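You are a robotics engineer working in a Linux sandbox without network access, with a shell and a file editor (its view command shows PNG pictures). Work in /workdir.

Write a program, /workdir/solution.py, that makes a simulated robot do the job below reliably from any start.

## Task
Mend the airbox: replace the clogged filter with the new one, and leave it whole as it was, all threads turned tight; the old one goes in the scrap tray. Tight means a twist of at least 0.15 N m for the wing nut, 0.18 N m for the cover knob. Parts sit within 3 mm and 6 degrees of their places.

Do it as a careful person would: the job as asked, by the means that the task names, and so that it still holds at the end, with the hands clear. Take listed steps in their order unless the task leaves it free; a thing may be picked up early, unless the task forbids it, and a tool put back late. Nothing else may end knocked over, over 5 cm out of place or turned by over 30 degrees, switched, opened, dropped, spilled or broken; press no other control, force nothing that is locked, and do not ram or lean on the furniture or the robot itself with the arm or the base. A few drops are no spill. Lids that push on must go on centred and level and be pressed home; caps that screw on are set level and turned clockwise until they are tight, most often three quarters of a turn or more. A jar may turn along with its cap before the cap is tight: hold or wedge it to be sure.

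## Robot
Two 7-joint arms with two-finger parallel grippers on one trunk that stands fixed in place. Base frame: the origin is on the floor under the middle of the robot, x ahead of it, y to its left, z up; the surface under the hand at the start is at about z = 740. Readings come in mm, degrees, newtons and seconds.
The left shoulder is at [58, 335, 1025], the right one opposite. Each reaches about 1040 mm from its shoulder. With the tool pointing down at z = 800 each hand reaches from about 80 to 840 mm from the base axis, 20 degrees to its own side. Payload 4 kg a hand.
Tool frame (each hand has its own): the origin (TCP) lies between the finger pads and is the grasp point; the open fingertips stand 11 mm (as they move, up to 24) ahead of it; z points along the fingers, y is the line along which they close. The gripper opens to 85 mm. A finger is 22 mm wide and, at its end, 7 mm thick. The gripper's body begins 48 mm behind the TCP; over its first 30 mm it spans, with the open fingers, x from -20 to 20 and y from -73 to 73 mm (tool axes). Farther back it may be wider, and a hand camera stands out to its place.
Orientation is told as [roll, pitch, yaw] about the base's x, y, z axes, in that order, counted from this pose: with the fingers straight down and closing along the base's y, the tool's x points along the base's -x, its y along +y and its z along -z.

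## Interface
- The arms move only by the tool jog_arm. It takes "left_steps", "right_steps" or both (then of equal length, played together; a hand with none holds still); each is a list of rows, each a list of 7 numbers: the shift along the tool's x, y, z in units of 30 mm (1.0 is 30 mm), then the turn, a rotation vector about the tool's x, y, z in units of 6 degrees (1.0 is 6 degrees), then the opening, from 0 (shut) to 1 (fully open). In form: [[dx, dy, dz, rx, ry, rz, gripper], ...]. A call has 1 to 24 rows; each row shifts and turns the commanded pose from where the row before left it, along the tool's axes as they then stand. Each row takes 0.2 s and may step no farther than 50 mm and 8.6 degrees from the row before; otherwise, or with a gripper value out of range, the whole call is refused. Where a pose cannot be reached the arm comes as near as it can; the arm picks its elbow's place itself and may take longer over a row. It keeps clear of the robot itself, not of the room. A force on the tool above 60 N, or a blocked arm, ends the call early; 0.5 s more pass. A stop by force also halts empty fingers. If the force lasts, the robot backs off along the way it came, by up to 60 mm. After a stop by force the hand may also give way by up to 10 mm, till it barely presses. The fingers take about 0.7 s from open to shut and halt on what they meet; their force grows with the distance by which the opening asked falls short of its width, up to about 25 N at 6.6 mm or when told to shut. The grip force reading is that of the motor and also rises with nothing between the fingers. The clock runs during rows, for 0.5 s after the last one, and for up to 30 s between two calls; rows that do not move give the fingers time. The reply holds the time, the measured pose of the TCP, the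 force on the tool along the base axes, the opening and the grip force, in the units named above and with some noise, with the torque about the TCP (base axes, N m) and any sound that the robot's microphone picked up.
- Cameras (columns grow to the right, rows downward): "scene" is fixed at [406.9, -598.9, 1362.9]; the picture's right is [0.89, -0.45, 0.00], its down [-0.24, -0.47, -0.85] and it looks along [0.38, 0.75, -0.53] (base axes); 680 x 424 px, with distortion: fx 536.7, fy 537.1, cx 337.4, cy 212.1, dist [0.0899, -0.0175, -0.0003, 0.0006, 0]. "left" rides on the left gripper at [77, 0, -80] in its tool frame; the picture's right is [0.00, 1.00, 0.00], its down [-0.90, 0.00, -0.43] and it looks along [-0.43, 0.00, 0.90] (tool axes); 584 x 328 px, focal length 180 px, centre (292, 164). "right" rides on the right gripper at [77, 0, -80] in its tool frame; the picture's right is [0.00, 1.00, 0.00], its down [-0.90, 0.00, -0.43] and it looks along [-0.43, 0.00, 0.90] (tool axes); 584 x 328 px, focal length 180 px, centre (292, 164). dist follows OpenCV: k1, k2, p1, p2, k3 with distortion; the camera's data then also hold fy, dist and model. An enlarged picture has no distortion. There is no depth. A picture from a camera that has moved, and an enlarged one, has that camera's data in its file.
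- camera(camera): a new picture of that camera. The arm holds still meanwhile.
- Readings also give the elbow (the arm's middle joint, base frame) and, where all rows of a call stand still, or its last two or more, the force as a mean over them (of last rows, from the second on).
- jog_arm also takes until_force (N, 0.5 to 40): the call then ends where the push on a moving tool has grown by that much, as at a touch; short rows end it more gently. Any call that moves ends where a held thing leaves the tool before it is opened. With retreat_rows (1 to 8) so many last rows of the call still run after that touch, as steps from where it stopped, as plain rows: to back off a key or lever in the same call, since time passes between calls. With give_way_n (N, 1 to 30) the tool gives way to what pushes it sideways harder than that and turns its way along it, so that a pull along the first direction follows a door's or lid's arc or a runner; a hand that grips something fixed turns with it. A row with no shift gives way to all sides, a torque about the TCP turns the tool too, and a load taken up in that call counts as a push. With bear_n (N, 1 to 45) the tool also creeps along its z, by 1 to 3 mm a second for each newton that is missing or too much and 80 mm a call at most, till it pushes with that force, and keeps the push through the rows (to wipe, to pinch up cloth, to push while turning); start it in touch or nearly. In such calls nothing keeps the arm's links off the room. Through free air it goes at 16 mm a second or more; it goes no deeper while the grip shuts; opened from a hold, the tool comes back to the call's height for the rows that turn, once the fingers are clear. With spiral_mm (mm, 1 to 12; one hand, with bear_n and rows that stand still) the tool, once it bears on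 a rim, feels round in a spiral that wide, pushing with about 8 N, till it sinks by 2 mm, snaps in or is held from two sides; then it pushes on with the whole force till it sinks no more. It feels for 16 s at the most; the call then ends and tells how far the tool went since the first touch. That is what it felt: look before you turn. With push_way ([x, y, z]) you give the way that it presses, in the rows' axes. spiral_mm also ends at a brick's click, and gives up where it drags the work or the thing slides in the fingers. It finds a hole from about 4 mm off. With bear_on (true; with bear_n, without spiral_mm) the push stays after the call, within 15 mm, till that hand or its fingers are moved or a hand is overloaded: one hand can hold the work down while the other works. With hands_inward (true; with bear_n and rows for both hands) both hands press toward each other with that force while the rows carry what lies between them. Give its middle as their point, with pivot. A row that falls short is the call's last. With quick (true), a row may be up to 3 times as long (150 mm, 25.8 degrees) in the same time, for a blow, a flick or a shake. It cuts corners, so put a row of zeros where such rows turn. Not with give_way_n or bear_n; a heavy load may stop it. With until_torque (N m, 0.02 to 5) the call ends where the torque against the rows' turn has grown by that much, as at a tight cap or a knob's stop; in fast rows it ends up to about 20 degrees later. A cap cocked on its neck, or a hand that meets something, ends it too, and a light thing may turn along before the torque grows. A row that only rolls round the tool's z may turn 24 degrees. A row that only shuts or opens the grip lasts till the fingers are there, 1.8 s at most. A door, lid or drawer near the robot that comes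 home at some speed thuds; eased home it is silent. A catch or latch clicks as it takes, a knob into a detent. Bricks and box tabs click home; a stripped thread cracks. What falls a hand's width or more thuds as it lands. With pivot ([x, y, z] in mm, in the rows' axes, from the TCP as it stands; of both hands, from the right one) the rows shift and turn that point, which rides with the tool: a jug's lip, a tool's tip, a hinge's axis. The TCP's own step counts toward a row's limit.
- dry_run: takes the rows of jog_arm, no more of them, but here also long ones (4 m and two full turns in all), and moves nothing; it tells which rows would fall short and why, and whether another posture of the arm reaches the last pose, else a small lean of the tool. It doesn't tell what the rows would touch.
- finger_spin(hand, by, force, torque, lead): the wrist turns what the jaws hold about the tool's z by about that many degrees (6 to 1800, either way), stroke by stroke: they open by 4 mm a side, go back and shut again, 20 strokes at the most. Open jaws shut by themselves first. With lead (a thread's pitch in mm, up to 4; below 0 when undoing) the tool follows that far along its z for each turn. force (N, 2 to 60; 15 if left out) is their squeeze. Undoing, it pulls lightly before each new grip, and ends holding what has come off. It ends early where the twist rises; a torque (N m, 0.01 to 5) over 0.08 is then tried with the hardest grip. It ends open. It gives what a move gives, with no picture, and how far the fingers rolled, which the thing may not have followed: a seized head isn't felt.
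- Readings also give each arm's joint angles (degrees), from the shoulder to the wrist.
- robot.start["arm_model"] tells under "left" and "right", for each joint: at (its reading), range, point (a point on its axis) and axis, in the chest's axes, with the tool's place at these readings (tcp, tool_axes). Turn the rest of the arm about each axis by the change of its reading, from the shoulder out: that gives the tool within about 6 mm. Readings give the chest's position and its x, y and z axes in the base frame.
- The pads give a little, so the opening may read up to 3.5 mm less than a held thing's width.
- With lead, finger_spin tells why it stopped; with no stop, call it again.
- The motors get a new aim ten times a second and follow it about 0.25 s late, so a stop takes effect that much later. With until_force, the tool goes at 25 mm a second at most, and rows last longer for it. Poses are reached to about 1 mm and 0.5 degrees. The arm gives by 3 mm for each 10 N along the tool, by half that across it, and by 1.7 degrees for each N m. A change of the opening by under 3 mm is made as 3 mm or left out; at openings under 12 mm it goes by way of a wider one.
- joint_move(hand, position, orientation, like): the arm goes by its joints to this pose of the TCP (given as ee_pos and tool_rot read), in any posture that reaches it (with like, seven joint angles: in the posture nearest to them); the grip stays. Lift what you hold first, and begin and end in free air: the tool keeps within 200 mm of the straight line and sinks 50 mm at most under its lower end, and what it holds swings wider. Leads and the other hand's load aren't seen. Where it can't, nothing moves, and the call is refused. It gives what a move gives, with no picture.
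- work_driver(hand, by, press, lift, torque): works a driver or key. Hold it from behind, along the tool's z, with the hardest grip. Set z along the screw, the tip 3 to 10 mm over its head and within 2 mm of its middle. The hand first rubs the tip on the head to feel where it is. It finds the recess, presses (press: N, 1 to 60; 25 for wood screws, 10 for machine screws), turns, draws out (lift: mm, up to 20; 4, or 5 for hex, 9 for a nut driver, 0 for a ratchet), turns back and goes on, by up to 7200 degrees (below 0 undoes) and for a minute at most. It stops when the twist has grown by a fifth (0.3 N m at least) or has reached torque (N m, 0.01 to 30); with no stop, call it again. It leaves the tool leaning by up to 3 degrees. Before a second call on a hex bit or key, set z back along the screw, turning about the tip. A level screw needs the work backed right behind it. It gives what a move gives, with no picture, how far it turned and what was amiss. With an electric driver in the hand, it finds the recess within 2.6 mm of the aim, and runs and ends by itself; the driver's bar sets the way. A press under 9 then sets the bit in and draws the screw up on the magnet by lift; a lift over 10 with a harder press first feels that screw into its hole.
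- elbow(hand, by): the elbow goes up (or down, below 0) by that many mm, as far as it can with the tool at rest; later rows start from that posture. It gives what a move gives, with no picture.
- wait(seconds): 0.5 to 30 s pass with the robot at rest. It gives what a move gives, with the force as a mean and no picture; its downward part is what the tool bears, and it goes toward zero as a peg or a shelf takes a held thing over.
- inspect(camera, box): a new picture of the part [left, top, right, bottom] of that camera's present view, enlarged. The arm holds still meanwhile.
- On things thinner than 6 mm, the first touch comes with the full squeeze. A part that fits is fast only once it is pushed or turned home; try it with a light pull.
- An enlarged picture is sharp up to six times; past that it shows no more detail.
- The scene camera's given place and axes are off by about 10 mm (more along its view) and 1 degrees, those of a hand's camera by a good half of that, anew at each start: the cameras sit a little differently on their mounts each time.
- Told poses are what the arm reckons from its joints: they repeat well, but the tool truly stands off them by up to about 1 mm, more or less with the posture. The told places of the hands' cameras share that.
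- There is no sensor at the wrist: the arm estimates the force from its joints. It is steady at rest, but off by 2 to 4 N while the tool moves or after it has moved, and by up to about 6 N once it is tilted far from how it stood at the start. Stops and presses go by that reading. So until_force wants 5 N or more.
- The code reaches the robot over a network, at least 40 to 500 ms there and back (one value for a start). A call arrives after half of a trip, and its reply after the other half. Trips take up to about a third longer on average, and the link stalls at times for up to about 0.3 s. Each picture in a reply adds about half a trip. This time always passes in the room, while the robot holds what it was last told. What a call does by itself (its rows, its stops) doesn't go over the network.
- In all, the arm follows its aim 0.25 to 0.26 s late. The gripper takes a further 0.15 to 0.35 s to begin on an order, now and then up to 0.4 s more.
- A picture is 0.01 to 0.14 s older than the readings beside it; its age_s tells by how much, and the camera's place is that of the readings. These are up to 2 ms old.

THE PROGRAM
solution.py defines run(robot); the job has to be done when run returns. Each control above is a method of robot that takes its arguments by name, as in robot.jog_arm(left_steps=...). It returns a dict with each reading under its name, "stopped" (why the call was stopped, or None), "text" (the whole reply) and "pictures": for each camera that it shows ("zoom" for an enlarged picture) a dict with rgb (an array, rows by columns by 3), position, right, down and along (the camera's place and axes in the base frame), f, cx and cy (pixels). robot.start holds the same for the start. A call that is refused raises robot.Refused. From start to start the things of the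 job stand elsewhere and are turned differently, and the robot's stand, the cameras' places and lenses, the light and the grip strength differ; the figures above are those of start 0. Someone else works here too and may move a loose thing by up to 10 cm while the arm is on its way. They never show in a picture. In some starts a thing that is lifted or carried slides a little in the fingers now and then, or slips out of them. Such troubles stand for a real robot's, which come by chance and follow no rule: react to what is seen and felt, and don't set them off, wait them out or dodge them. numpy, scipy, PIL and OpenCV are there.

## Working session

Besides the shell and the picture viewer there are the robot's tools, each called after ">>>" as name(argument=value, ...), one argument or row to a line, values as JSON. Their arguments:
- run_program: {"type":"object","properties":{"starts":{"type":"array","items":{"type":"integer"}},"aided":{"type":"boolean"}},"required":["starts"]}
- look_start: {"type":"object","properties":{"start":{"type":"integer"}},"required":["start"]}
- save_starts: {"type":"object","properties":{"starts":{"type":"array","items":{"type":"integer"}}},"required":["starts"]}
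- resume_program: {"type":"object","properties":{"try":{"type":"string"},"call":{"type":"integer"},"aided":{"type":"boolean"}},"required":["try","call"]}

Start 0 reads:
t: 0.0
left_ee_pos: [486.7, 241.2, 1068.0]
left_tool_rot: [0.0, 0.0, 0.0]
left_force: [0.0, 0.1, 0.1]
left_moment: [0.0, -0.02, 0.01]
left_gripper_width: 85.1
left_finger_force: 0.0
left_joint angles: [-23.7, 26.3, -56.2, 80.3, 21.8, 84.7, 148.4]
left_elbow: [223.1, 410.9, 1403.9]
right_ee_pos: [430.7, -162.3, 1075.1]
right_tool_rot: [0.0, -0.1, 0.0]
right_force: [0.1, -0.2, -0.1]
right_moment: [0.02, 0.0, -0.01]
right_gripper_width: 85.1
right_finger_force: 0.0
right_joint angles: [-9.6, 18.8, -47.2, 84.8, 13.8, 82.3, 142.1]
right_elbow: [188.0, -359.0, 1425.0]
chest position: [-0.1, 0.1, 1024.7]
chest axes: [[1.0, 0.0, 0.0], [0.0, 1.0, 0.0], [0.0, 0.0, 1.0]]
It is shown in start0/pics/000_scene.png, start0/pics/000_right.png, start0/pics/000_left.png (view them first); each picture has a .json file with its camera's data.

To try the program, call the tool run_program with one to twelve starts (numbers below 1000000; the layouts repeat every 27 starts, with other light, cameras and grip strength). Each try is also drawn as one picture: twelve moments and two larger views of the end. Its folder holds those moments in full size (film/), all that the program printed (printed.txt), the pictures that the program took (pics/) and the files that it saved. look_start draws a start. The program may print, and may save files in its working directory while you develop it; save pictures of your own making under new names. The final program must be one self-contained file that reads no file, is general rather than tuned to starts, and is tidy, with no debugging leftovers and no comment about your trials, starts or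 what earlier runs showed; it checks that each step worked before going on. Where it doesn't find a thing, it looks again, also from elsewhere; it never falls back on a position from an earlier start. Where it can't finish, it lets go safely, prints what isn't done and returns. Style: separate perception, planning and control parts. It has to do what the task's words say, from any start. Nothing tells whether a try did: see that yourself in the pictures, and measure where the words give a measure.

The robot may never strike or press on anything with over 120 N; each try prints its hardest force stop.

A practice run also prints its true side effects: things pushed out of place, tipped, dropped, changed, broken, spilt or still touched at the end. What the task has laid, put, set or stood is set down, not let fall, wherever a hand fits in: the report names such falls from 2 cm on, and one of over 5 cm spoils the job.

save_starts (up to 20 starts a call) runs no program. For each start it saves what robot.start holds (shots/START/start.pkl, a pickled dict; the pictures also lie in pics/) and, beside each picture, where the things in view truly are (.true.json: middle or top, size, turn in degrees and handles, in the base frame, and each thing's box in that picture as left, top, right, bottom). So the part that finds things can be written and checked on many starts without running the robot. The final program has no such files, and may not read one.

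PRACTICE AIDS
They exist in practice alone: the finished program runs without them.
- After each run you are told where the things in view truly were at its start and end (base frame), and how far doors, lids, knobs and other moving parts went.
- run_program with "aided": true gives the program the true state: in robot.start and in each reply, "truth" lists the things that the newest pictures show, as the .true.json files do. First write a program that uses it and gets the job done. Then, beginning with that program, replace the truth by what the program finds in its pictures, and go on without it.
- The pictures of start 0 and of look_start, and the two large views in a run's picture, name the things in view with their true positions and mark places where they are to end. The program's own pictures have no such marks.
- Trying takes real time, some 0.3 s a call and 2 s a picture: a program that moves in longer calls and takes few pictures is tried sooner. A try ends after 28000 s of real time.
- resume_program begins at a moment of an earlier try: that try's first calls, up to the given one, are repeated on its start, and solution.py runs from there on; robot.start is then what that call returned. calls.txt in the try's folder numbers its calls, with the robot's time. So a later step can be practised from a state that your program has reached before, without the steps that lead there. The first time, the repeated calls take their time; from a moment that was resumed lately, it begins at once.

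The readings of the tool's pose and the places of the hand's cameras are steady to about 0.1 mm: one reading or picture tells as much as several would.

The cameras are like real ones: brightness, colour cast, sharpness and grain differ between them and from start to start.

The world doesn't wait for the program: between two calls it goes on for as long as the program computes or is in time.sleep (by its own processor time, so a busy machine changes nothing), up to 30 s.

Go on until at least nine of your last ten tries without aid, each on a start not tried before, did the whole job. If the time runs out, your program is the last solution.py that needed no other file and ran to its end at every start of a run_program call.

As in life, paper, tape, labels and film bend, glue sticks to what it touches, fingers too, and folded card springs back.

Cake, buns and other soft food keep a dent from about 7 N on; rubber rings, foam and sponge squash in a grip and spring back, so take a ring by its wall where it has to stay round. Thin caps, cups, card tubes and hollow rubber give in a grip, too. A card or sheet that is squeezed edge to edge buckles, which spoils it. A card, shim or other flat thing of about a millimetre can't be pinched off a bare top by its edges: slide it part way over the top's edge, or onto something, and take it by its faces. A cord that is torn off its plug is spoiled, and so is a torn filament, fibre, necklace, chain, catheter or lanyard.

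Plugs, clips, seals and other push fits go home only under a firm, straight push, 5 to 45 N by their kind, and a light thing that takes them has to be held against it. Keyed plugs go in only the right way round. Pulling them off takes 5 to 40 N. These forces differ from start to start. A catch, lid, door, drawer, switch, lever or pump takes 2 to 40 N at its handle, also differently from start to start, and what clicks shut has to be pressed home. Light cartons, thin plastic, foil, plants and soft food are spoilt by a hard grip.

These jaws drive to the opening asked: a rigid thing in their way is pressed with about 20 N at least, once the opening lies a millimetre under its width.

```bash
cd /workdir; ls -laR . | head -50; cat start0/pics/*.json; nproc; python3 -c "import cv2, scipy, numpy; print(cv2.__version__, scipy.__version__, numpy.__version__)"
```

```text
.:
total 16
drwxr-xr-x  4 agent agent 4096 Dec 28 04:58 .
drwxr-xr-x 22 root  root  4096 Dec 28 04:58 ..
drwxr-xr-x  2 agent agent 4096 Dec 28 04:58 pics
drwxr-xr-x  3 agent agent 4096 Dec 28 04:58 start0

./pics:
total 8
drwxr-xr-x 2 agent agent 4096 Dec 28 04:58 .
drwxr-xr-x 4 agent agent 4096 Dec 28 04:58 ..

./start0:
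total 12
drwxr-xr-x 3 agent agent 4096 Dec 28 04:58 .
drwxr-xr-x 4 agent agent 4096 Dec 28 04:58 ..
drwxr-xr-x 2 agent agent 4096 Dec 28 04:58 pics

./start0/pics:
total 956
drwxr-xr-x 2 agent agent   4096 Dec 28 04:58 .
drwxr-xr-x 3 agent agent   4096 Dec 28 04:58 ..
-rw-r--r-- 1 agent agent    193 Jan  1  1970 000_left.json
-rw-r--r-- 1 agent agent 247456 Jan  1  1970 000_left.png
-rw-r--r-- 1 agent agent    194 Jan  1  1970 000_right.json
-rw-r--r-- 1 agent agent 246428 Jan  1  1970 000_right.png
-rw-r--r-- 1 agent agent    273 Jan  1  1970 000_scene.json
-rw-r--r-- 1 agent agent 456573 Jan  1  1970 000_scene.png
{"position": [410.2, 241.3, 1148.4], "right": [0.0005, 1.0, 0.0004], "down": [0.9032, -0.0006, 0.4293], "along": [0.4293, 0.0002, -0.9032], "f": 180.3, "cx": 292.0, "cy": 164.0, "age_s": 0.036}{"position": [353.9, -162.9, 1155.1], "right": [0.0004, 1.0, 0.0004], "down": [0.9026, -0.0005, 0.4306], "along": [0.4306, 0.0003, -0.9026], "f": 180.3, "cx": 292.0, "cy": 164.0, "age_s": 0.021}{"position": [406.9, -598.9, 1362.9], "right": [0.8905, -0.4549, 0.0], "down": [-0.2426, -0.475, -0.8459], "along": [0.3848, 0.7533, -0.5334], "f": 536.7, "cx": 337.4, "cy": 212.1, "fy": 537.1, "dist": [0.0899, -0.0175, -0.0003, 0.0006, 0], "model": "radial", "age_s": 0.1}2
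4.12.0 1.16.1 2.3.5
```

View /workdir/start0/pics/000_scene.png

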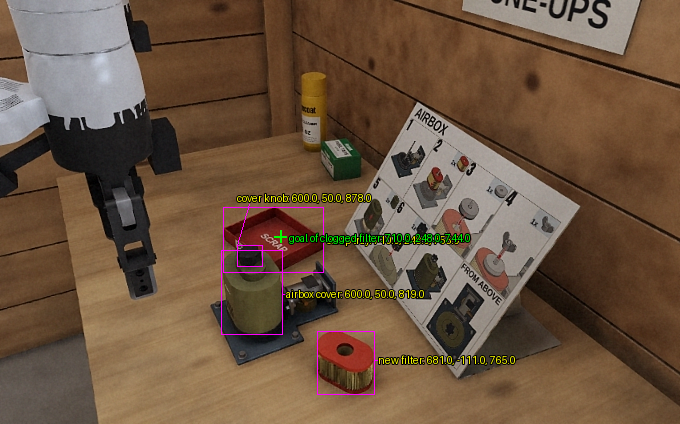

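View /workdir/start0/pics/000_right.png

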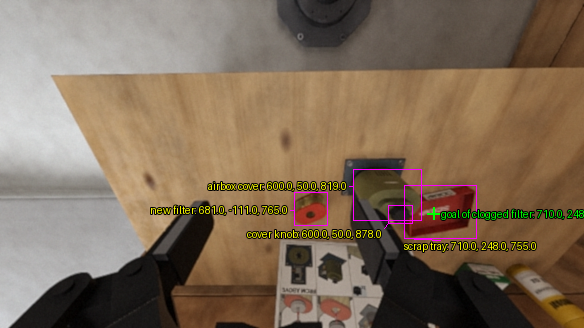

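View /workdir/start0/pics/000_left.png

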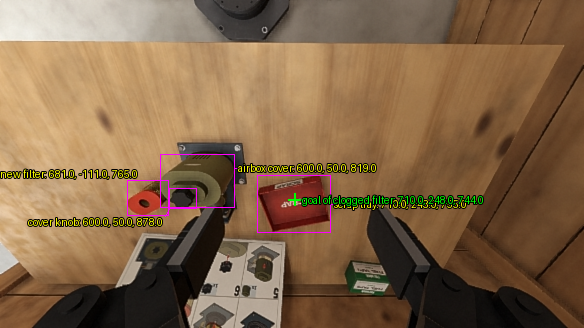

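>>> save_starts(
  starts=[0,1,2,3,4,5,6,7,8,9,10,11,12,13],
)

```text
shots/0: start.pkl, pics/000_scene.true.json, pics/000_right.true.json, pics/000_left.true.json
shots/1: start.pkl, pics/000_scene.true.json, pics/000_right.true.json, pics/000_left.true.json
shots/2: start.pkl, pics/000_scene.true.json, pics/000_right.true.json, pics/000_left.true.json
shots/3: start.pkl, pics/000_scene.true.json, pics/000_right.true.json, pics/000_left.true.json
shots/4: start.pkl, pics/000_scene.true.json, pics/000_right.true.json, pics/000_left.true.json
shots/5: start.pkl, pics/000_scene.true.json, pics/000_right.true.json, pics/000_left.true.json
shots/6: start.pkl, pics/000_scene.true.json, pics/000_right.true.json, pics/000_left.true.json
shots/7: start.pkl, pics/000_scene.true.json, pics/000_right.true.json, pics/000_left.true.json
shots/8: start.pkl, pics/000_scene.true.json, pics/000_right.true.json, pics/000_left.true.json
shots/9: start.pkl, pics/000_scene.true.json, pics/000_right.true.json, pics/000_left.true.json
shots/10: start.pkl, pics/000_scene.true.json, pics/000_right.true.json, pics/000_left.true.json
shots/11: start.pkl, pics/000_scene.true.json, pics/000_right.true.json, pics/000_left.true.json
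shots/12: start.pkl, pics/000_scene.true.json, pics/000_right.true.json, pics/000_left.true.json
shots/13: start.pkl, pics/000_scene.true.json, pics/000_right.true.json, pics/000_left.true.json
```

```bash
cd /workdir; cat > solution.py <<'E'
import numpy as np
from PIL import Image
def run(robot):
    print(robot.start.keys())
    for k,v in robot.start.items():
        if k!='pictures': print(k,v)
    for i,b in enumerate([[340,90,590,380],[380,100,500,220],[440,150,590,300],[340,190,470,320],[420,250,540,380],[200,230,350,380],[300,315,390,405]]):
        r=robot.inspect(camera='scene',box=b)
        print(r['text'])
        print({k:v for k,v in r['pictures']['zoom'].items() if k!='rgb'}, r['pictures']['zoom']['rgb'].shape)
E
```

```text
(no output)
```

>>> run_program(
  starts=[0],
  aided=true,
)

```text
start 0: the program ran to its end; ended at 2 s after 7 calls; force stops 0; side effects: none; picture: runs/002_start0/film.png
truly, at the start (base frame, mm): new filter middle [681.0, -111.0, 765.0], turned -61.0 degrees; airbox cover middle [600.0, 50.0, 819.0], turned -90.0 degrees; cover knob middle [600.0, 50.0, 878.0], turned -90.0 degrees; scrap tray top [710.0, 248.0, 744.0], turned -75.0 degrees; scrap tray middle [710.0, 248.0, 755.0], turned -75.0 degrees
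truly, at the end (base frame, mm): new filter middle [681.0, -111.0, 765.0], turned -61.0 degrees; airbox cover middle [600.0, 50.0, 819.0], turned -90.0 degrees; cover knob middle [600.0, 50.0, 878.0], turned -90.0 degrees; scrap tray top [710.0, 248.0, 744.0], turned -75.0 degrees; scrap tray middle [710.0, 248.0, 755.0], turned -75.0 degrees
7.6, -227.2, 373.7], [430.3, -162.6, 359.6], [430.5, -162.4, 192.2]], 'axis': [[0.0, 0.0, 1.0], [0.1663, 0.9861, 0.0], [-0.318, 0.0536, -0.9466], [-0.5715, 0.7858, 0.2365], [-0.7822, -0.6088, 0.1326], [-0.6143, 0.7891, -0.0005], [-0.0016, -0.0007, 1.0]], 'slides': [False, False, False, False, False, False, False], 'tcp': [430.7, -162.3, 50.1], 'tool_axes': [[-1.0, 0.0006, -0.0016], [0.0006, 1.0, 0.0007], [0.0016, 0.0007, -1.0]]}}
1.47 times; it has an f, cx and cy of its own
{'position': array([ 406.9, -598.9, 1362.9]), 'right': array([ 0.8905, -0.4549,  0.    ]), 'down': array([-0.2426, -0.475 , -0.8459]), 'along': array([ 0.3848,  0.7533, -0.5334]), 'f': 789.5, 'cx': 184.0, 'cy': 178.5, 'age_s': 0.077} (423, 680, 3)
3.55 times; it has an f, cx and cy of its own
{'position': array([ 406.9, -598.9, 1362.9]), 'right': array([ 0.8905, -0.4549,  0.    ]), 'down': array([-0.2426, -0.475 , -0.8459]), 'along': array([ 0.3848,  0.7533, -0.5334]), 'f': 1904.1, 'cx': -21.3, 'cy': 395.4, 'age_s': 0.069} (423, 680, 3)
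2.84 times; it has an f, cx and cy of its own
{'position': array([ 406.9, -598.9, 1362.9]), 'right': array([ 0.8905, -0.4549,  0.    ]), 'down': array([-0.2426, -0.475 , -0.8459]), 'along': array([ 0.3848,  0.7533, -0.5334]), 'f': 1523.5, 'cx': -156.6, 'cy': 175.3, 'age_s': 0.119} (423, 680, 3)
3.27 times; it has an f, cx and cy of its own
{'position': array([ 406.9, -598.9, 1362.9]), 'right': array([ 0.8905, -0.4549,  0.    ]), 'down': array([-0.2426, -0.475 , -0.8459]), 'along': array([ 0.3848,  0.7533, -0.5334]), 'f': 1754.4, 'cx': 120.3, 'cy': 72.2, 'age_s': 0.102} (423, 680, 3)
3.29 times; it has an f, cx and cy of its own
{'position': array([ 406.9, -598.9, 1362.9]), 'right': array([ 0.8905, -0.4549,  0.    ]), 'down': array([-0.2426, -0.475 , -0.8459]), 'along': array([ 0.3848,  0.7533, -0.5334]), 'f': 1766.4, 'cx': -123.7, 'cy': -123.3, 'age_s': 0.105} (423, 680, 3)
2.85 times; it has an f, cx and cy of its own
{'position': array([ 406.9, -598.9, 1362.9]), 'right': array([ 0.8905, -0.4549,  0.    ]), 'down': array([-0.2426, -0.475 , -0.8459]), 'along': array([ 0.3848,  0.7533, -0.5334]), 'f': 1529.2, 'cx': 516.7, 'cy': -50.9, 'age_s': 0.087} (423, 680, 3)
4.80 times; it has an f, cx and cy of its own
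{'position': array([ 406.9, -598.9, 1362.9]), 'right': array([ 0.8905, -0.4549,  0.    ]), 'down': array([-0.2426, -0.475 , -0.8459]), 'along': array([ 0.3848,  0.7533, -0.5334]), 'f': 2574.9, 'cx': 303.7, 'cy': -491.4, 'age_s': 0.07} (423, 680, 3)
```

```bash
cd /workdir; ls -R runs/002_start0 | head -50; head -c 5000 runs/002_start0/printed.txt; cat runs/002_start0/calls.txt; cat shots/0/pics/000_scene.true.json
```

```text
runs/002_start0:
calls.txt
film
film.png
pics
printed.txt
solution.py

runs/002_start0/film:
00_0s.png
01_0s.png
02_0s.png
03_0s.png
04_0s.png
05_0s.png
06_2s.png
07_2s.png
08_2s.png
09_2s.png
10_2s.png
11_2s.png

runs/002_start0/pics:
000_left.json
000_left.png
000_right.json
000_right.png
000_scene.json
000_scene.png
001_zoom.json
001_zoom.png
002_zoom.json
002_zoom.png
003_zoom.json
003_zoom.png
004_zoom.json
004_zoom.png
005_zoom.json
005_zoom.png
006_zoom.json
006_zoom.png
007_zoom.json
007_zoom.png
dict_keys(['stopped', 'text', 't', 'left_ee_pos', 'left_tool_rot', 'left_force', 'left_moment', 'left_gripper_width', 'left_finger_force', 'left_joint angles', 'left_elbow', 'right_ee_pos', 'right_tool_rot', 'right_force', 'right_moment', 'right_gripper_width', 'right_finger_force', 'right_joint angles', 'right_elbow', 'chest position', 'chest axes', 'truth', 'pictures', 'arm_model'])
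stopped None
text t: 0.0
left_ee_pos: [486.7, 241.2, 1068.0]
left_tool_rot: [0.0, 0.0, 0.0]
left_force: [0.0, 0.1, 0.1]
left_moment: [0.0, -0.02, 0.01]
left_gripper_width: 85.1
left_finger_force: 0.0
left_joint angles: [-23.7, 26.3, -56.2, 80.3, 21.8, 84.7, 148.4]
left_elbow: [223.1, 410.9, 1403.9]
right_ee_pos: [430.7, -162.3, 1075.1]
right_tool_rot: [0.0, -0.1, 0.0]
right_force: [0.1, -0.2, -0.1]
right_moment: [0.02, 0.0, -0.01]
right_gripper_width: 85.1
right_finger_force: 0.0
right_joint angles: [-9.6, 18.8, -47.2, 84.8, 13.8, 82.3, 142.1]
right_elbow: [188.0, -359.0, 1425.0]
chest position: [-0.1, 0.1, 1024.7]
chest axes: [[1.0, 0.0, 0.0], [0.0, 1.0, 0.0], [0.0, 0.0, 1.0]]
t 0.0
left_ee_pos [486.7, 241.2, 1068.0]
left_tool_rot [0.0, 0.0, 0.0]
left_force [0.0, 0.1, 0.1]
left_moment [0.0, -0.02, 0.01]
left_gripper_width 85.1
left_finger_force 0.0
left_joint angles [-23.7, 26.3, -56.2, 80.3, 21.8, 84.7, 148.4]
left_elbow [223.1, 410.9, 1403.9]
right_ee_pos [430.7, -162.3, 1075.1]
right_tool_rot [0.0, -0.1, 0.0]
right_force [0.1, -0.2, -0.1]
right_moment [0.02, 0.0, -0.01]
right_gripper_width 85.1
right_finger_force 0.0
right_joint angles [-9.6, 18.8, -47.2, 84.8, 13.8, 82.3, 142.1]
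right_elbow [188.0, -359.0, 1425.0]
chest position [-0.1, 0.1, 1024.7]
chest axes [[1.0, 0.0, 0.0], [0.0, 1.0, 0.0], [0.0, 0.0, 1.0]]
truth [{'name': 'new filter', 'centre': [681.0, -111.0, 765.0], 'size': [88.0, 54.0, 50.0], 'yaw': -61.0, 'tilt': 0, 'foot_top_z': [740.0, 790.0]}, {'name': 'airbox cover', 'centre': [600.0, 50.0, 819.0], 'size': [112.0, 78.0, 98.0], 'yaw': -90.0, 'tilt': 0, 'foot_top_z': [770.0, 868.0]}, {'name': 'cover knob', 'centre': [600.0, 50.0, 878.0], 'size': [36.0, 33.0, 20.0], 'yaw': -90.0, 'tilt': 0, 'foot_top_z': [868.0, 888.0]}, {'name': 'scrap tray', 'top': [710.0, 248.0, 744.0], 'size': [150.0, 120.0], 'yaw': -75.0}, {'name': 'scrap tray', 'centre': [710.0, 248.0, 755.0], 'size': [160.0, 130.0, 30.0], 'yaw': -75.0, 'tilt': 0, 'foot_top_z': [740.0, 770.0]}]
arm_model {'left': {'at': [-23.74, 26.34, -56.22, 80.3, 21.76, 84.72, 148.41], 'range': [[-175.0, 175.0], [-126.0, 126.0], [-175.0, 175.0], [2.0, 145.0], [-175.0, 175.0], [-117.0, 117.0], [-175.0, 175.0]], 'point': [[60.0, 330.0, -128.4], [57.8, 334.9, 0.0], [140.7, 378.3, 188.5], [223.2, 410.8, 379.4], [397.0, 296.8, 362.6], [486.7, 241.3, 352.8], [486.7, 241.2, 185.3]], 'axis': [[0.0, 0.0, -1.0], [-0.4026, 0.9154, 0.0], [0.4061, 0.1786, 0.8962], [0.458, 0.8089, -0.3687], [0.8479, -0.5221, -0.0922], [0.5244, 0.8515, 0.0004], [0.0001, 0.0004, -1.0]], 'slides': [False, False, False, False, False, False, False], 'tcp': [486.7, 241.3, 43.3], 'tool_axes': [[-1.0, 0.0006, -0.0001], [0.0006, 1.0, 0.0004], [0.0001, 0.0004, -1.0]]}, 'right': {'at': [-9.57, 18.81, -47.17, 84.8, 13.83, 82.28, 142.07], 'range': [[-175.0, 175.0], [-126.0, 126.0], [-175.0, 175.0], [2.0, 145.0], [-175.0, 175.0], [-117.0, 117.0], [-175.0, 175.0]], 'point': [[60.0, -330.0, -128.4], [59.1, -335.3, 0.0], [124.9, -352.9, 199.1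], [188.2, -359.1, 399.8], [347.6, -227.2, 373.7], [430.3, -162.6, 359.6], [430.5, -162.4, 192.2]], 'axis': [[0.0, 0.0, 1.0], [0.1663, 0.9861, 0.0], [-0.318, 0.0536, -0.9466], [-0.5715, 0.7858, 0.2365], [-0.7822, -0.6088, 0.1326], [-0.6143, 0.7891, -0.0005], [-0.0016, -0.0007, 1.0]], 'slides': [False, False, False, False, False, False, False], 'tcp': [430.7, -162.3, 50.1], 'tool_axes': [[-1.0, 0.0006, -0.0016], [0.0006, 1.0, 0.0007], [0.0016, 0.0007, -1.0]]}}
1.47 times; it has an f, cx and cy of its own
{'position': array([ 406.9, -598.9, 1362.9]), 'right': array([ 0.8905, -0.4549,  0.    ]), 'down': array([-0.2426, -0.475 , -0.8459]), 'along': array([ 0.3848,  0.7533, -0.5334]), 'f': 789.5, 'cx': 184.0, 'cy': 178.5, 'age_s': 0.077} (423, 680, 3)
3.55 times; it has an f, cx and cy of its own
{'position': array([ 406.9, -598.9, 1362.9]), 'right': array([ 0.8905, -0.4549,  0.    ]), 'down': array([-0.2426, -0.475 , -0.8459]), 'along': array([ 0.3848,  0.7533, -0.5334]), 'f': 1904.1, 'cx': -21.3, 'cy': 395.4, 'age_s': 0.069} (423, 680, 3)
2.84 times; it has an f, cx and cy of its own
{'position': array([ 406.9, -598.9, 1362.9]), 'right': array([ 0.8905, -0.4549,  0.    ]), 'down': array([-0.2426, -0.475 , -0.8459]), 'along': array([ 0.3848,  0.7533, -0.5334]), 'f': 1523.5, 'cx': -156.6, 'cy': 175.3, 'age_s': 0.119} (423, 680, 3)
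3.27 times; it has an f, cx and cy of its own
{'position': array([ 406.9, -598.9, 1362.9]), 'right': array([ 0.8905, -0.4549,  0.    ]), 'down': array([-0.2426, -0.475 , -0.8459]), 'along': array([ 0.3848,  0.7533, -0.5334]), 'f': 1754.4, 'cx': 120.3, 'cy':1 0.1 s inspect
2 0.4 s inspect
3 0.6 s inspect
4 0.9 s inspect
5 1.1 s inspect
6 1.4 s inspect
7 1.6 s inspect
{"time_s": 0.0, "things": [{"name": "new filter", "centre": [681.0, -111.0, 765.0], "size": [88.0, 54.0, 50.0], "yaw": -61.0, "tilt": 0, "foot_top_z": [740.0, 790.0], "box": [317, 331, 374, 394]}, {"name": "airbox cover", "centre": [600.0, 50.0, 819.0], "size": [112.0, 78.0, 98.0], "yaw": -90.0, "tilt": 0, "foot_top_z": [770.0, 868.0], "box": [221, 250, 282, 334]}, {"name": "cover knob", "centre": [600.0, 50.0, 878.0], "size": [36.0, 33.0, 20.0], "yaw": -90.0, "tilt": 0, "foot_top_z": [868.0, 888.0], "box": [237, 245, 262, 266]}, {"name": "scrap tray", "top": [710.0, 248.0, 744.0], "size": [150.0, 120.0], "yaw": -75.0}, {"name": "scrap tray", "centre": [710.0, 248.0, 755.0], "size": [160.0, 130.0, 30.0], "yaw": -75.0, "tilt": 0, "foot_top_z": [740.0, 770.0], "box": [223, 207, 323, 272]}]}
```

View /workdir/runs/002_start0/pics/001_zoom.png

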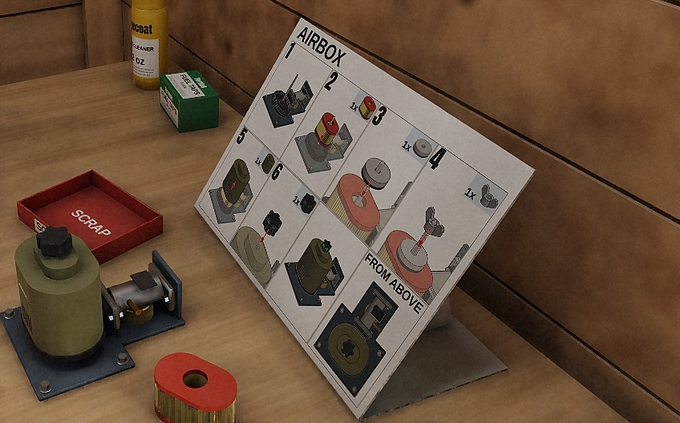

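View /workdir/runs/002_start0/pics/002_zoom.png

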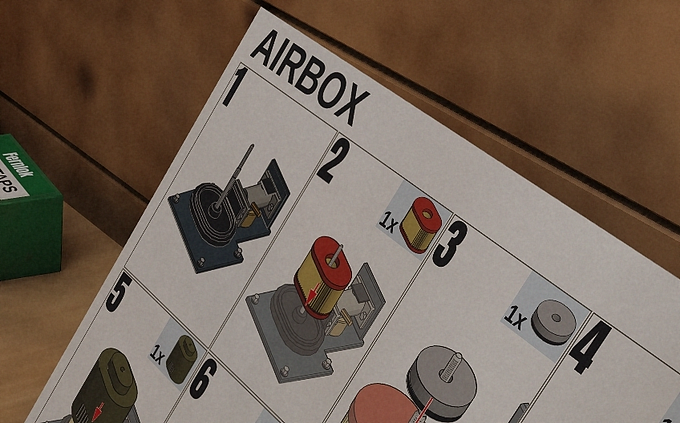

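View /workdir/runs/002_start0/pics/003_zoom.png

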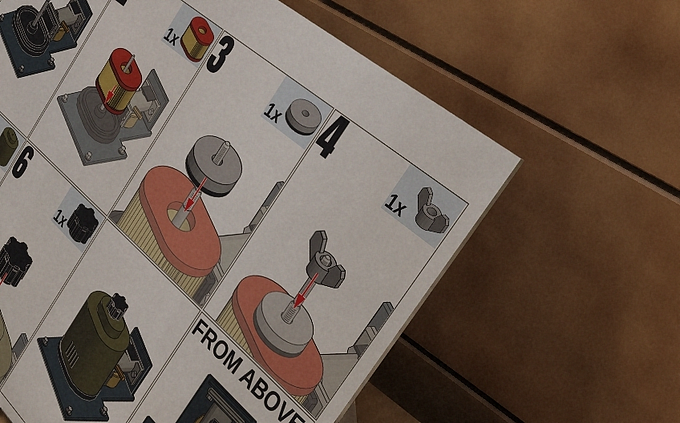

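View /workdir/runs/002_start0/pics/004_zoom.png

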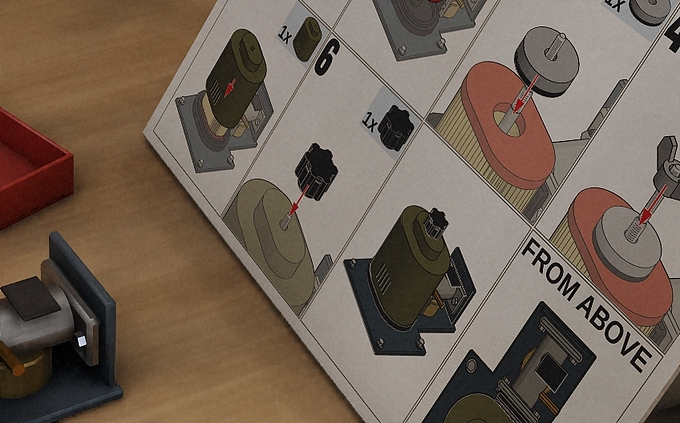

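View /workdir/runs/002_start0/pics/006_zoom.png

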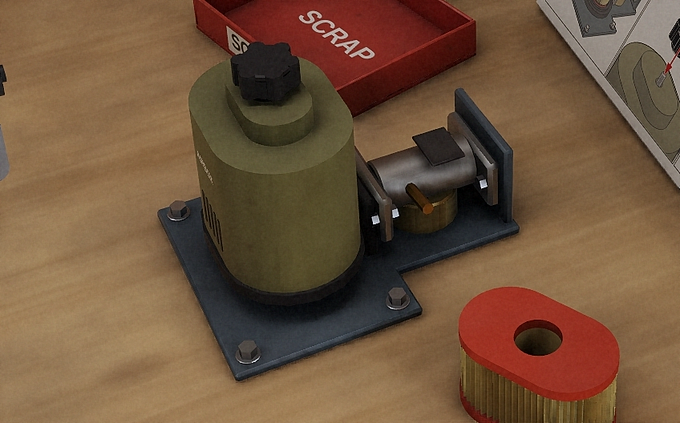

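View /workdir/runs/002_start0/pics/007_zoom.png

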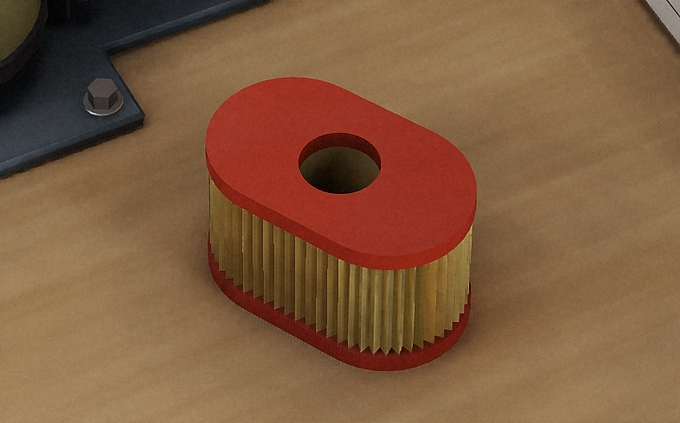

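>>> save_starts(
  starts=[14,15,16],
)

```text
shots/14: start.pkl, pics/000_scene.true.json, pics/000_right.true.json, pics/000_left.true.json
shots/15: start.pkl, pics/000_scene.true.json, pics/000_right.true.json, pics/000_left.true.json
shots/16: start.pkl, pics/000_scene.true.json, pics/000_right.true.json, pics/000_left.true.json
```

```bash
cd /workdir; cat > /tmp/m.py <<'E'
import pickle, json, numpy as np, glob
from PIL import Image, ImageDraw
ims=[]
for s in range(14):
    d=pickle.load(open(f'shots/{s}/start.pkl','rb'))
    T={}
    for c in ['scene','left','right']:
        for t in json.load(open(f'shots/{s}/pics/000_{c}.true.json'))['things']:
            if 'centre' in t: T[t['name']]=t
    print(s, d['left_ee_pos'], d['right_ee_pos'], d['left_tool_rot'], d['right_tool_rot'], d['chest position'], d['pictures']['scene']['position'])
    for k,t in T.items(): print('    ',k,t['centre'],t['size'],t['yaw'],t['foot_top_z'])
    ims.append(d['pictures'])
for c in ['scene','left']:
    h,w=ims[0][c]['rgb'].shape[:2]
    for k in range(2):
        M=Image.new('RGB',(w*3,h*3))
        for i,p in enumerate(ims[k*9:k*9+9]):
            im=Image.fromarray(p[c]['rgb']); ImageDraw.Draw(im).text((5,5),str(k*9+i),fill='yellow')
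            M.paste(im,((i%3)*w,(i//3)*h))
        M.save(f'/tmp/m_{c}{k}.png')
E
python3 /tmp/m.py
```

```text
0 [486.7, 241.2, 1068.0] [430.7, -162.3, 1075.1] [0.0, 0.0, 0.0] [0.0, -0.1, 0.0] [-0.1, 0.1, 1024.7] [ 406.9 -598.9 1362.9]
     new filter [681.0, -111.0, 765.0] [88.0, 54.0, 50.0] -61.0 [740.0, 790.0]
     airbox cover [600.0, 50.0, 819.0] [112.0, 78.0, 98.0] -90.0 [770.0, 868.0]
     cover knob [600.0, 50.0, 878.0] [36.0, 33.0, 20.0] -90.0 [868.0, 888.0]
     scrap tray [710.0, 248.0, 755.0] [160.0, 130.0, 30.0] -75.0 [740.0, 770.0]
1 [415.7, 196.4, 1075.3] [420.3, -186.3, 1088.3] [0.0, 0.0, 0.0] [0.0, 0.0, 0.0] [0.0, -0.1, 1024.8] [ 243.9 -880.2 1618.8]
     new filter [616.0, -230.0, 765.0] [88.0, 54.0, 50.0] -17.0 [740.0, 790.0]
     airbox cover [650.0, 0.0, 819.0] [112.0, 78.0, 98.0] -90.0 [770.0, 868.0]
     cover knob [650.0, 0.0, 878.0] [36.0, 33.0, 20.0] -90.0 [868.0, 888.0]
     scrap tray [635.0, 250.0, 755.0] [160.0, 130.0, 30.0] -54.0 [740.0, 770.0]
2 [425.0, 175.5, 1142.5] [486.7, -242.3, 1066.3] [-0.1, -0.1, 0.0] [0.1, -0.1, -0.1] [0.2, 0.0, 1024.7] [ 278.4  647.8 1492.9]
     new filter [496.0, -143.0, 765.0] [88.0, 54.0, 50.0] -13.0 [740.0, 790.0]
     airbox cover [600.0, 0.0, 819.0] [112.0, 78.0, 98.0] -90.0 [770.0, 868.0]
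     cover knob [600.0, 0.0, 878.0] [36.0, 33.0, 20.0] -90.0 [868.0, 888.0]
     scrap tray [623.0, 206.0, 755.0] [160.0, 130.0, 30.0] -119.0 [740.0, 770.0]
3 [434.7, 150.6, 1113.0] [428.1, -167.5, 1071.8] [0.0, -0.1, 0.0] [0.1, -0.1, 0.1] [0.1, -0.2, 1025.0] [ 144.5  848.4 1596.6]
     new filter [779.0, -283.0, 765.0] [88.0, 54.0, 50.0] -173.0 [740.0, 790.0]
     airbox cover [650.0, 0.0, 819.0] [112.0, 78.0, 98.0] -90.0 [770.0, 868.0]
     cover knob [650.0, 0.0, 878.0] [36.0, 33.0, 20.0] -90.0 [868.0, 888.0]
     scrap tray [676.0, 203.0, 755.0] [160.0, 130.0, 30.0] -108.0 [740.0, 770.0]
4 [395.0, 235.6, 1145.2] [453.3, -75.4, 1111.7] [0.0, 0.0, 0.0] [0.0, 0.0, 0.0] [-0.1, -0.1, 1024.8] [ 231.5 -632.5 1794.4]
     new filter [648.0, -74.0, 765.0] [88.0, 54.0, 50.0] -37.0 [740.0, 790.0]
     airbox cover [600.0, 100.0, 819.0] [112.0, 78.0, 98.0] -90.0 [770.0, 868.0]
     cover knob [600.0, 100.0, 878.0] [36.0, 33.0, 20.0] -90.0 [868.0, 888.0]
5 [474.9, 265.3, 1076.8] [358.2, -114.4, 1166.1] [0.0, 0.0, 0.0] [0.0, -0.1, 0.0] [0.0, -0.0, 1024.7] [ 188.9 -524.8 1383.9]
     new filter [472.0, -18.0, 765.0] [88.0, 54.0, 50.0] 122.0 [740.0, 790.0]
     airbox cover [600.0, 0.0, 819.0] [112.0, 78.0, 98.0] -90.0 [770.0, 868.0]
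     cover knob [600.0, 0.0, 878.0] [36.0, 33.0, 20.0] -90.0 [868.0, 888.0]
     scrap tray [471.0, 183.0, 755.0] [160.0, 130.0, 30.0] -83.0 [740.0, 770.0]
6 [416.1, 453.9, 1134.7] [369.1, 72.2, 1070.2] [0.1, 0.0, -0.1] [0.0, 0.0, 0.0] [-0.2, -0.2, 1024.8] [ 777.2 -542.4 1779.4]
     new filter [802.0, 268.0, 765.0] [88.0, 54.0, 50.0] 24.0 [740.0, 790.0]
     airbox cover [566.0, 424.0, 819.0] [112.0, 78.0, 98.0] -45.0 [770.0, 868.0]
     cover knob [566.0, 424.0, 878.0] [36.0, 33.0, 20.0] -45.0 [868.0, 888.0]
     scrap tray [478.0, 659.0, 755.0] [160.0, 130.0, 30.0] -55.0 [740.0, 770.0]
7 [419.9, 188.0, 1117.9] [470.7, -270.6, 1077.4] [-0.2, 0.2, 0.4] [0.1, -0.1, 0.1] [-0.1, 0.2, 1024.7] [ 501.6 -816.1 1427.4]
     new filter [504.0, -309.0, 765.0] [88.0, 54.0, 50.0] -148.0 [740.0, 790.0]
     airbox cover [650.0, -50.0, 819.0] [112.0, 78.0, 98.0] -90.0 [770.0, 868.0]
     cover knob [650.0, -50.0, 878.0] [36.0, 33.0, 20.0] -90.0 [868.0, 888.0]
8 [410.4, 207.1, 1128.0] [448.1, -102.6, 1117.6] [0.0, 0.0, 0.0] [0.0, 0.0, 0.0] [0.2, 0.1, 1024.7] [ 306.2  513.2 1669.9]
     new filter [542.0, 5.0, 765.0] [88.0, 54.0, 50.0] 167.0 [740.0, 790.0]
     airbox cover [650.0, 50.0, 819.0] [112.0, 78.0, 98.0] -90.0 [770.0, 868.0]
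     cover knob [650.0, 50.0, 878.0] [36.0, 33.0, 20.0] -90.0 [868.0, 888.0]
     scrap tray [608.0, 256.0, 755.0] [160.0, 130.0, 30.0] -111.0 [740.0, 770.0]
9 [455.0, 64.9, 1115.9] [409.2, -209.7, 1169.5] [0.0, 0.0, -0.1] [0.1, 0.0, 0.0] [0.0, -0.1, 1024.6] [ 234.9 -733.4 1392.2]
     new filter [614.0, -378.0, 765.0] [88.0, 54.0, 50.0] 7.0 [740.0, 790.0]
     airbox cover [600.0, -100.0, 819.0] [112.0, 78.0, 98.0] -90.0 [770.0, 868.0]
     cover knob [600.0, -100.0, 878.0] [36.0, 33.0, 20.0] -90.0 [868.0, 888.0]
     scrap tray [651.0, 144.0, 755.0] [160.0, 130.0, 30.0] -74.0 [740.0, 770.0]
10 [429.7, 165.5, 1122.6] [418.6, -189.9, 1129.4] [0.0, -0.2, 0.1] [0.0, 0.0, 0.0] [0.1, -0.1, 1024.9] [ 400.7 -498.5 1632. ]
     new filter [493.0, -169.0, 765.0] [88.0, 54.0, 50.0] 26.0 [740.0, 790.0]
     airbox cover [600.0, -50.0, 819.0] [112.0, 78.0, 98.0] -90.0 [770.0, 868.0]
     cover knob [600.0, -50.0, 878.0] [36.0, 33.0, 20.0] -90.0 [868.0, 888.0]
     scrap tray [468.0, 167.0, 755.0] [160.0, 130.0, 30.0] -117.0 [740.0, 770.0]
11 [456.8, 382.4, 1098.8] [374.8, -33.9, 1125.4] [0.0, 0.0, 0.0] [0.0, 0.0, 0.0] [-0.1, -0.0, 1024.6] [ 439.5 -369.4 1538.9]
     new filter [499.0, 40.0, 765.0] [88.0, 54.0, 50.0] -176.0 [740.0, 790.0]
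     airbox cover [650.0, 100.0, 819.0] [112.0, 78.0, 98.0] -90.0 [770.0, 868.0]
     cover knob [650.0, 100.0, 878.0] [36.0, 33.0, 20.0] -90.0 [868.0, 888.0]
     scrap tray [644.0, 351.0, 755.0] [160.0, 130.0, 30.0] -95.0 [740.0, 770.0]
12 [443.4, 121.8, 1071.1] [464.0, -281.6, 1096.1] [0.0, -0.2, -0.1] [0.0, 0.1, 0.1] [0.0, -0.1, 1025.0] [ 258.2 -921.9 1643. ]
     new filter [579.0, -227.0, 765.0] [88.0, 54.0, 50.0] 12.0 [740.0, 790.0]
     airbox cover [600.0, -50.0, 819.0] [112.0, 78.0, 98.0] -90.0 [770.0, 868.0]
     cover knob [600.0, -50.0, 878.0] [36.0, 33.0, 20.0] -90.0 [868.0, 888.0]
     scrap tray [683.0, 160.0, 755.0] [160.0, 130.0, 30.0] -98.0 [740.0, 770.0]
13 [404.8, 216.7, 1102.8] [415.7, -197.6, 1086.3] [-0.1, 0.1, 0.1] [-0.1, -0.1, 0.0] [-0.2, 0.2, 1024.6] [ 417.4  597.1 1546.2]
     new filter [611.0, -232.0, 765.0] [88.0, 54.0, 50.0] 120.0 [740.0, 790.0]
     airbox cover [600.0, 0.0, 819.0] [112.0, 78.0, 98.0] -90.0 [770.0, 868.0]
     cover knob [600.0, 0.0, 878.0] [36.0, 33.0, 20.0] -90.0 [868.0, 888.0]
     scrap tray [489.0, 236.0, 755.0] [160.0, 130.0, 30.0] -82.0 [740.0, 770.0]
```

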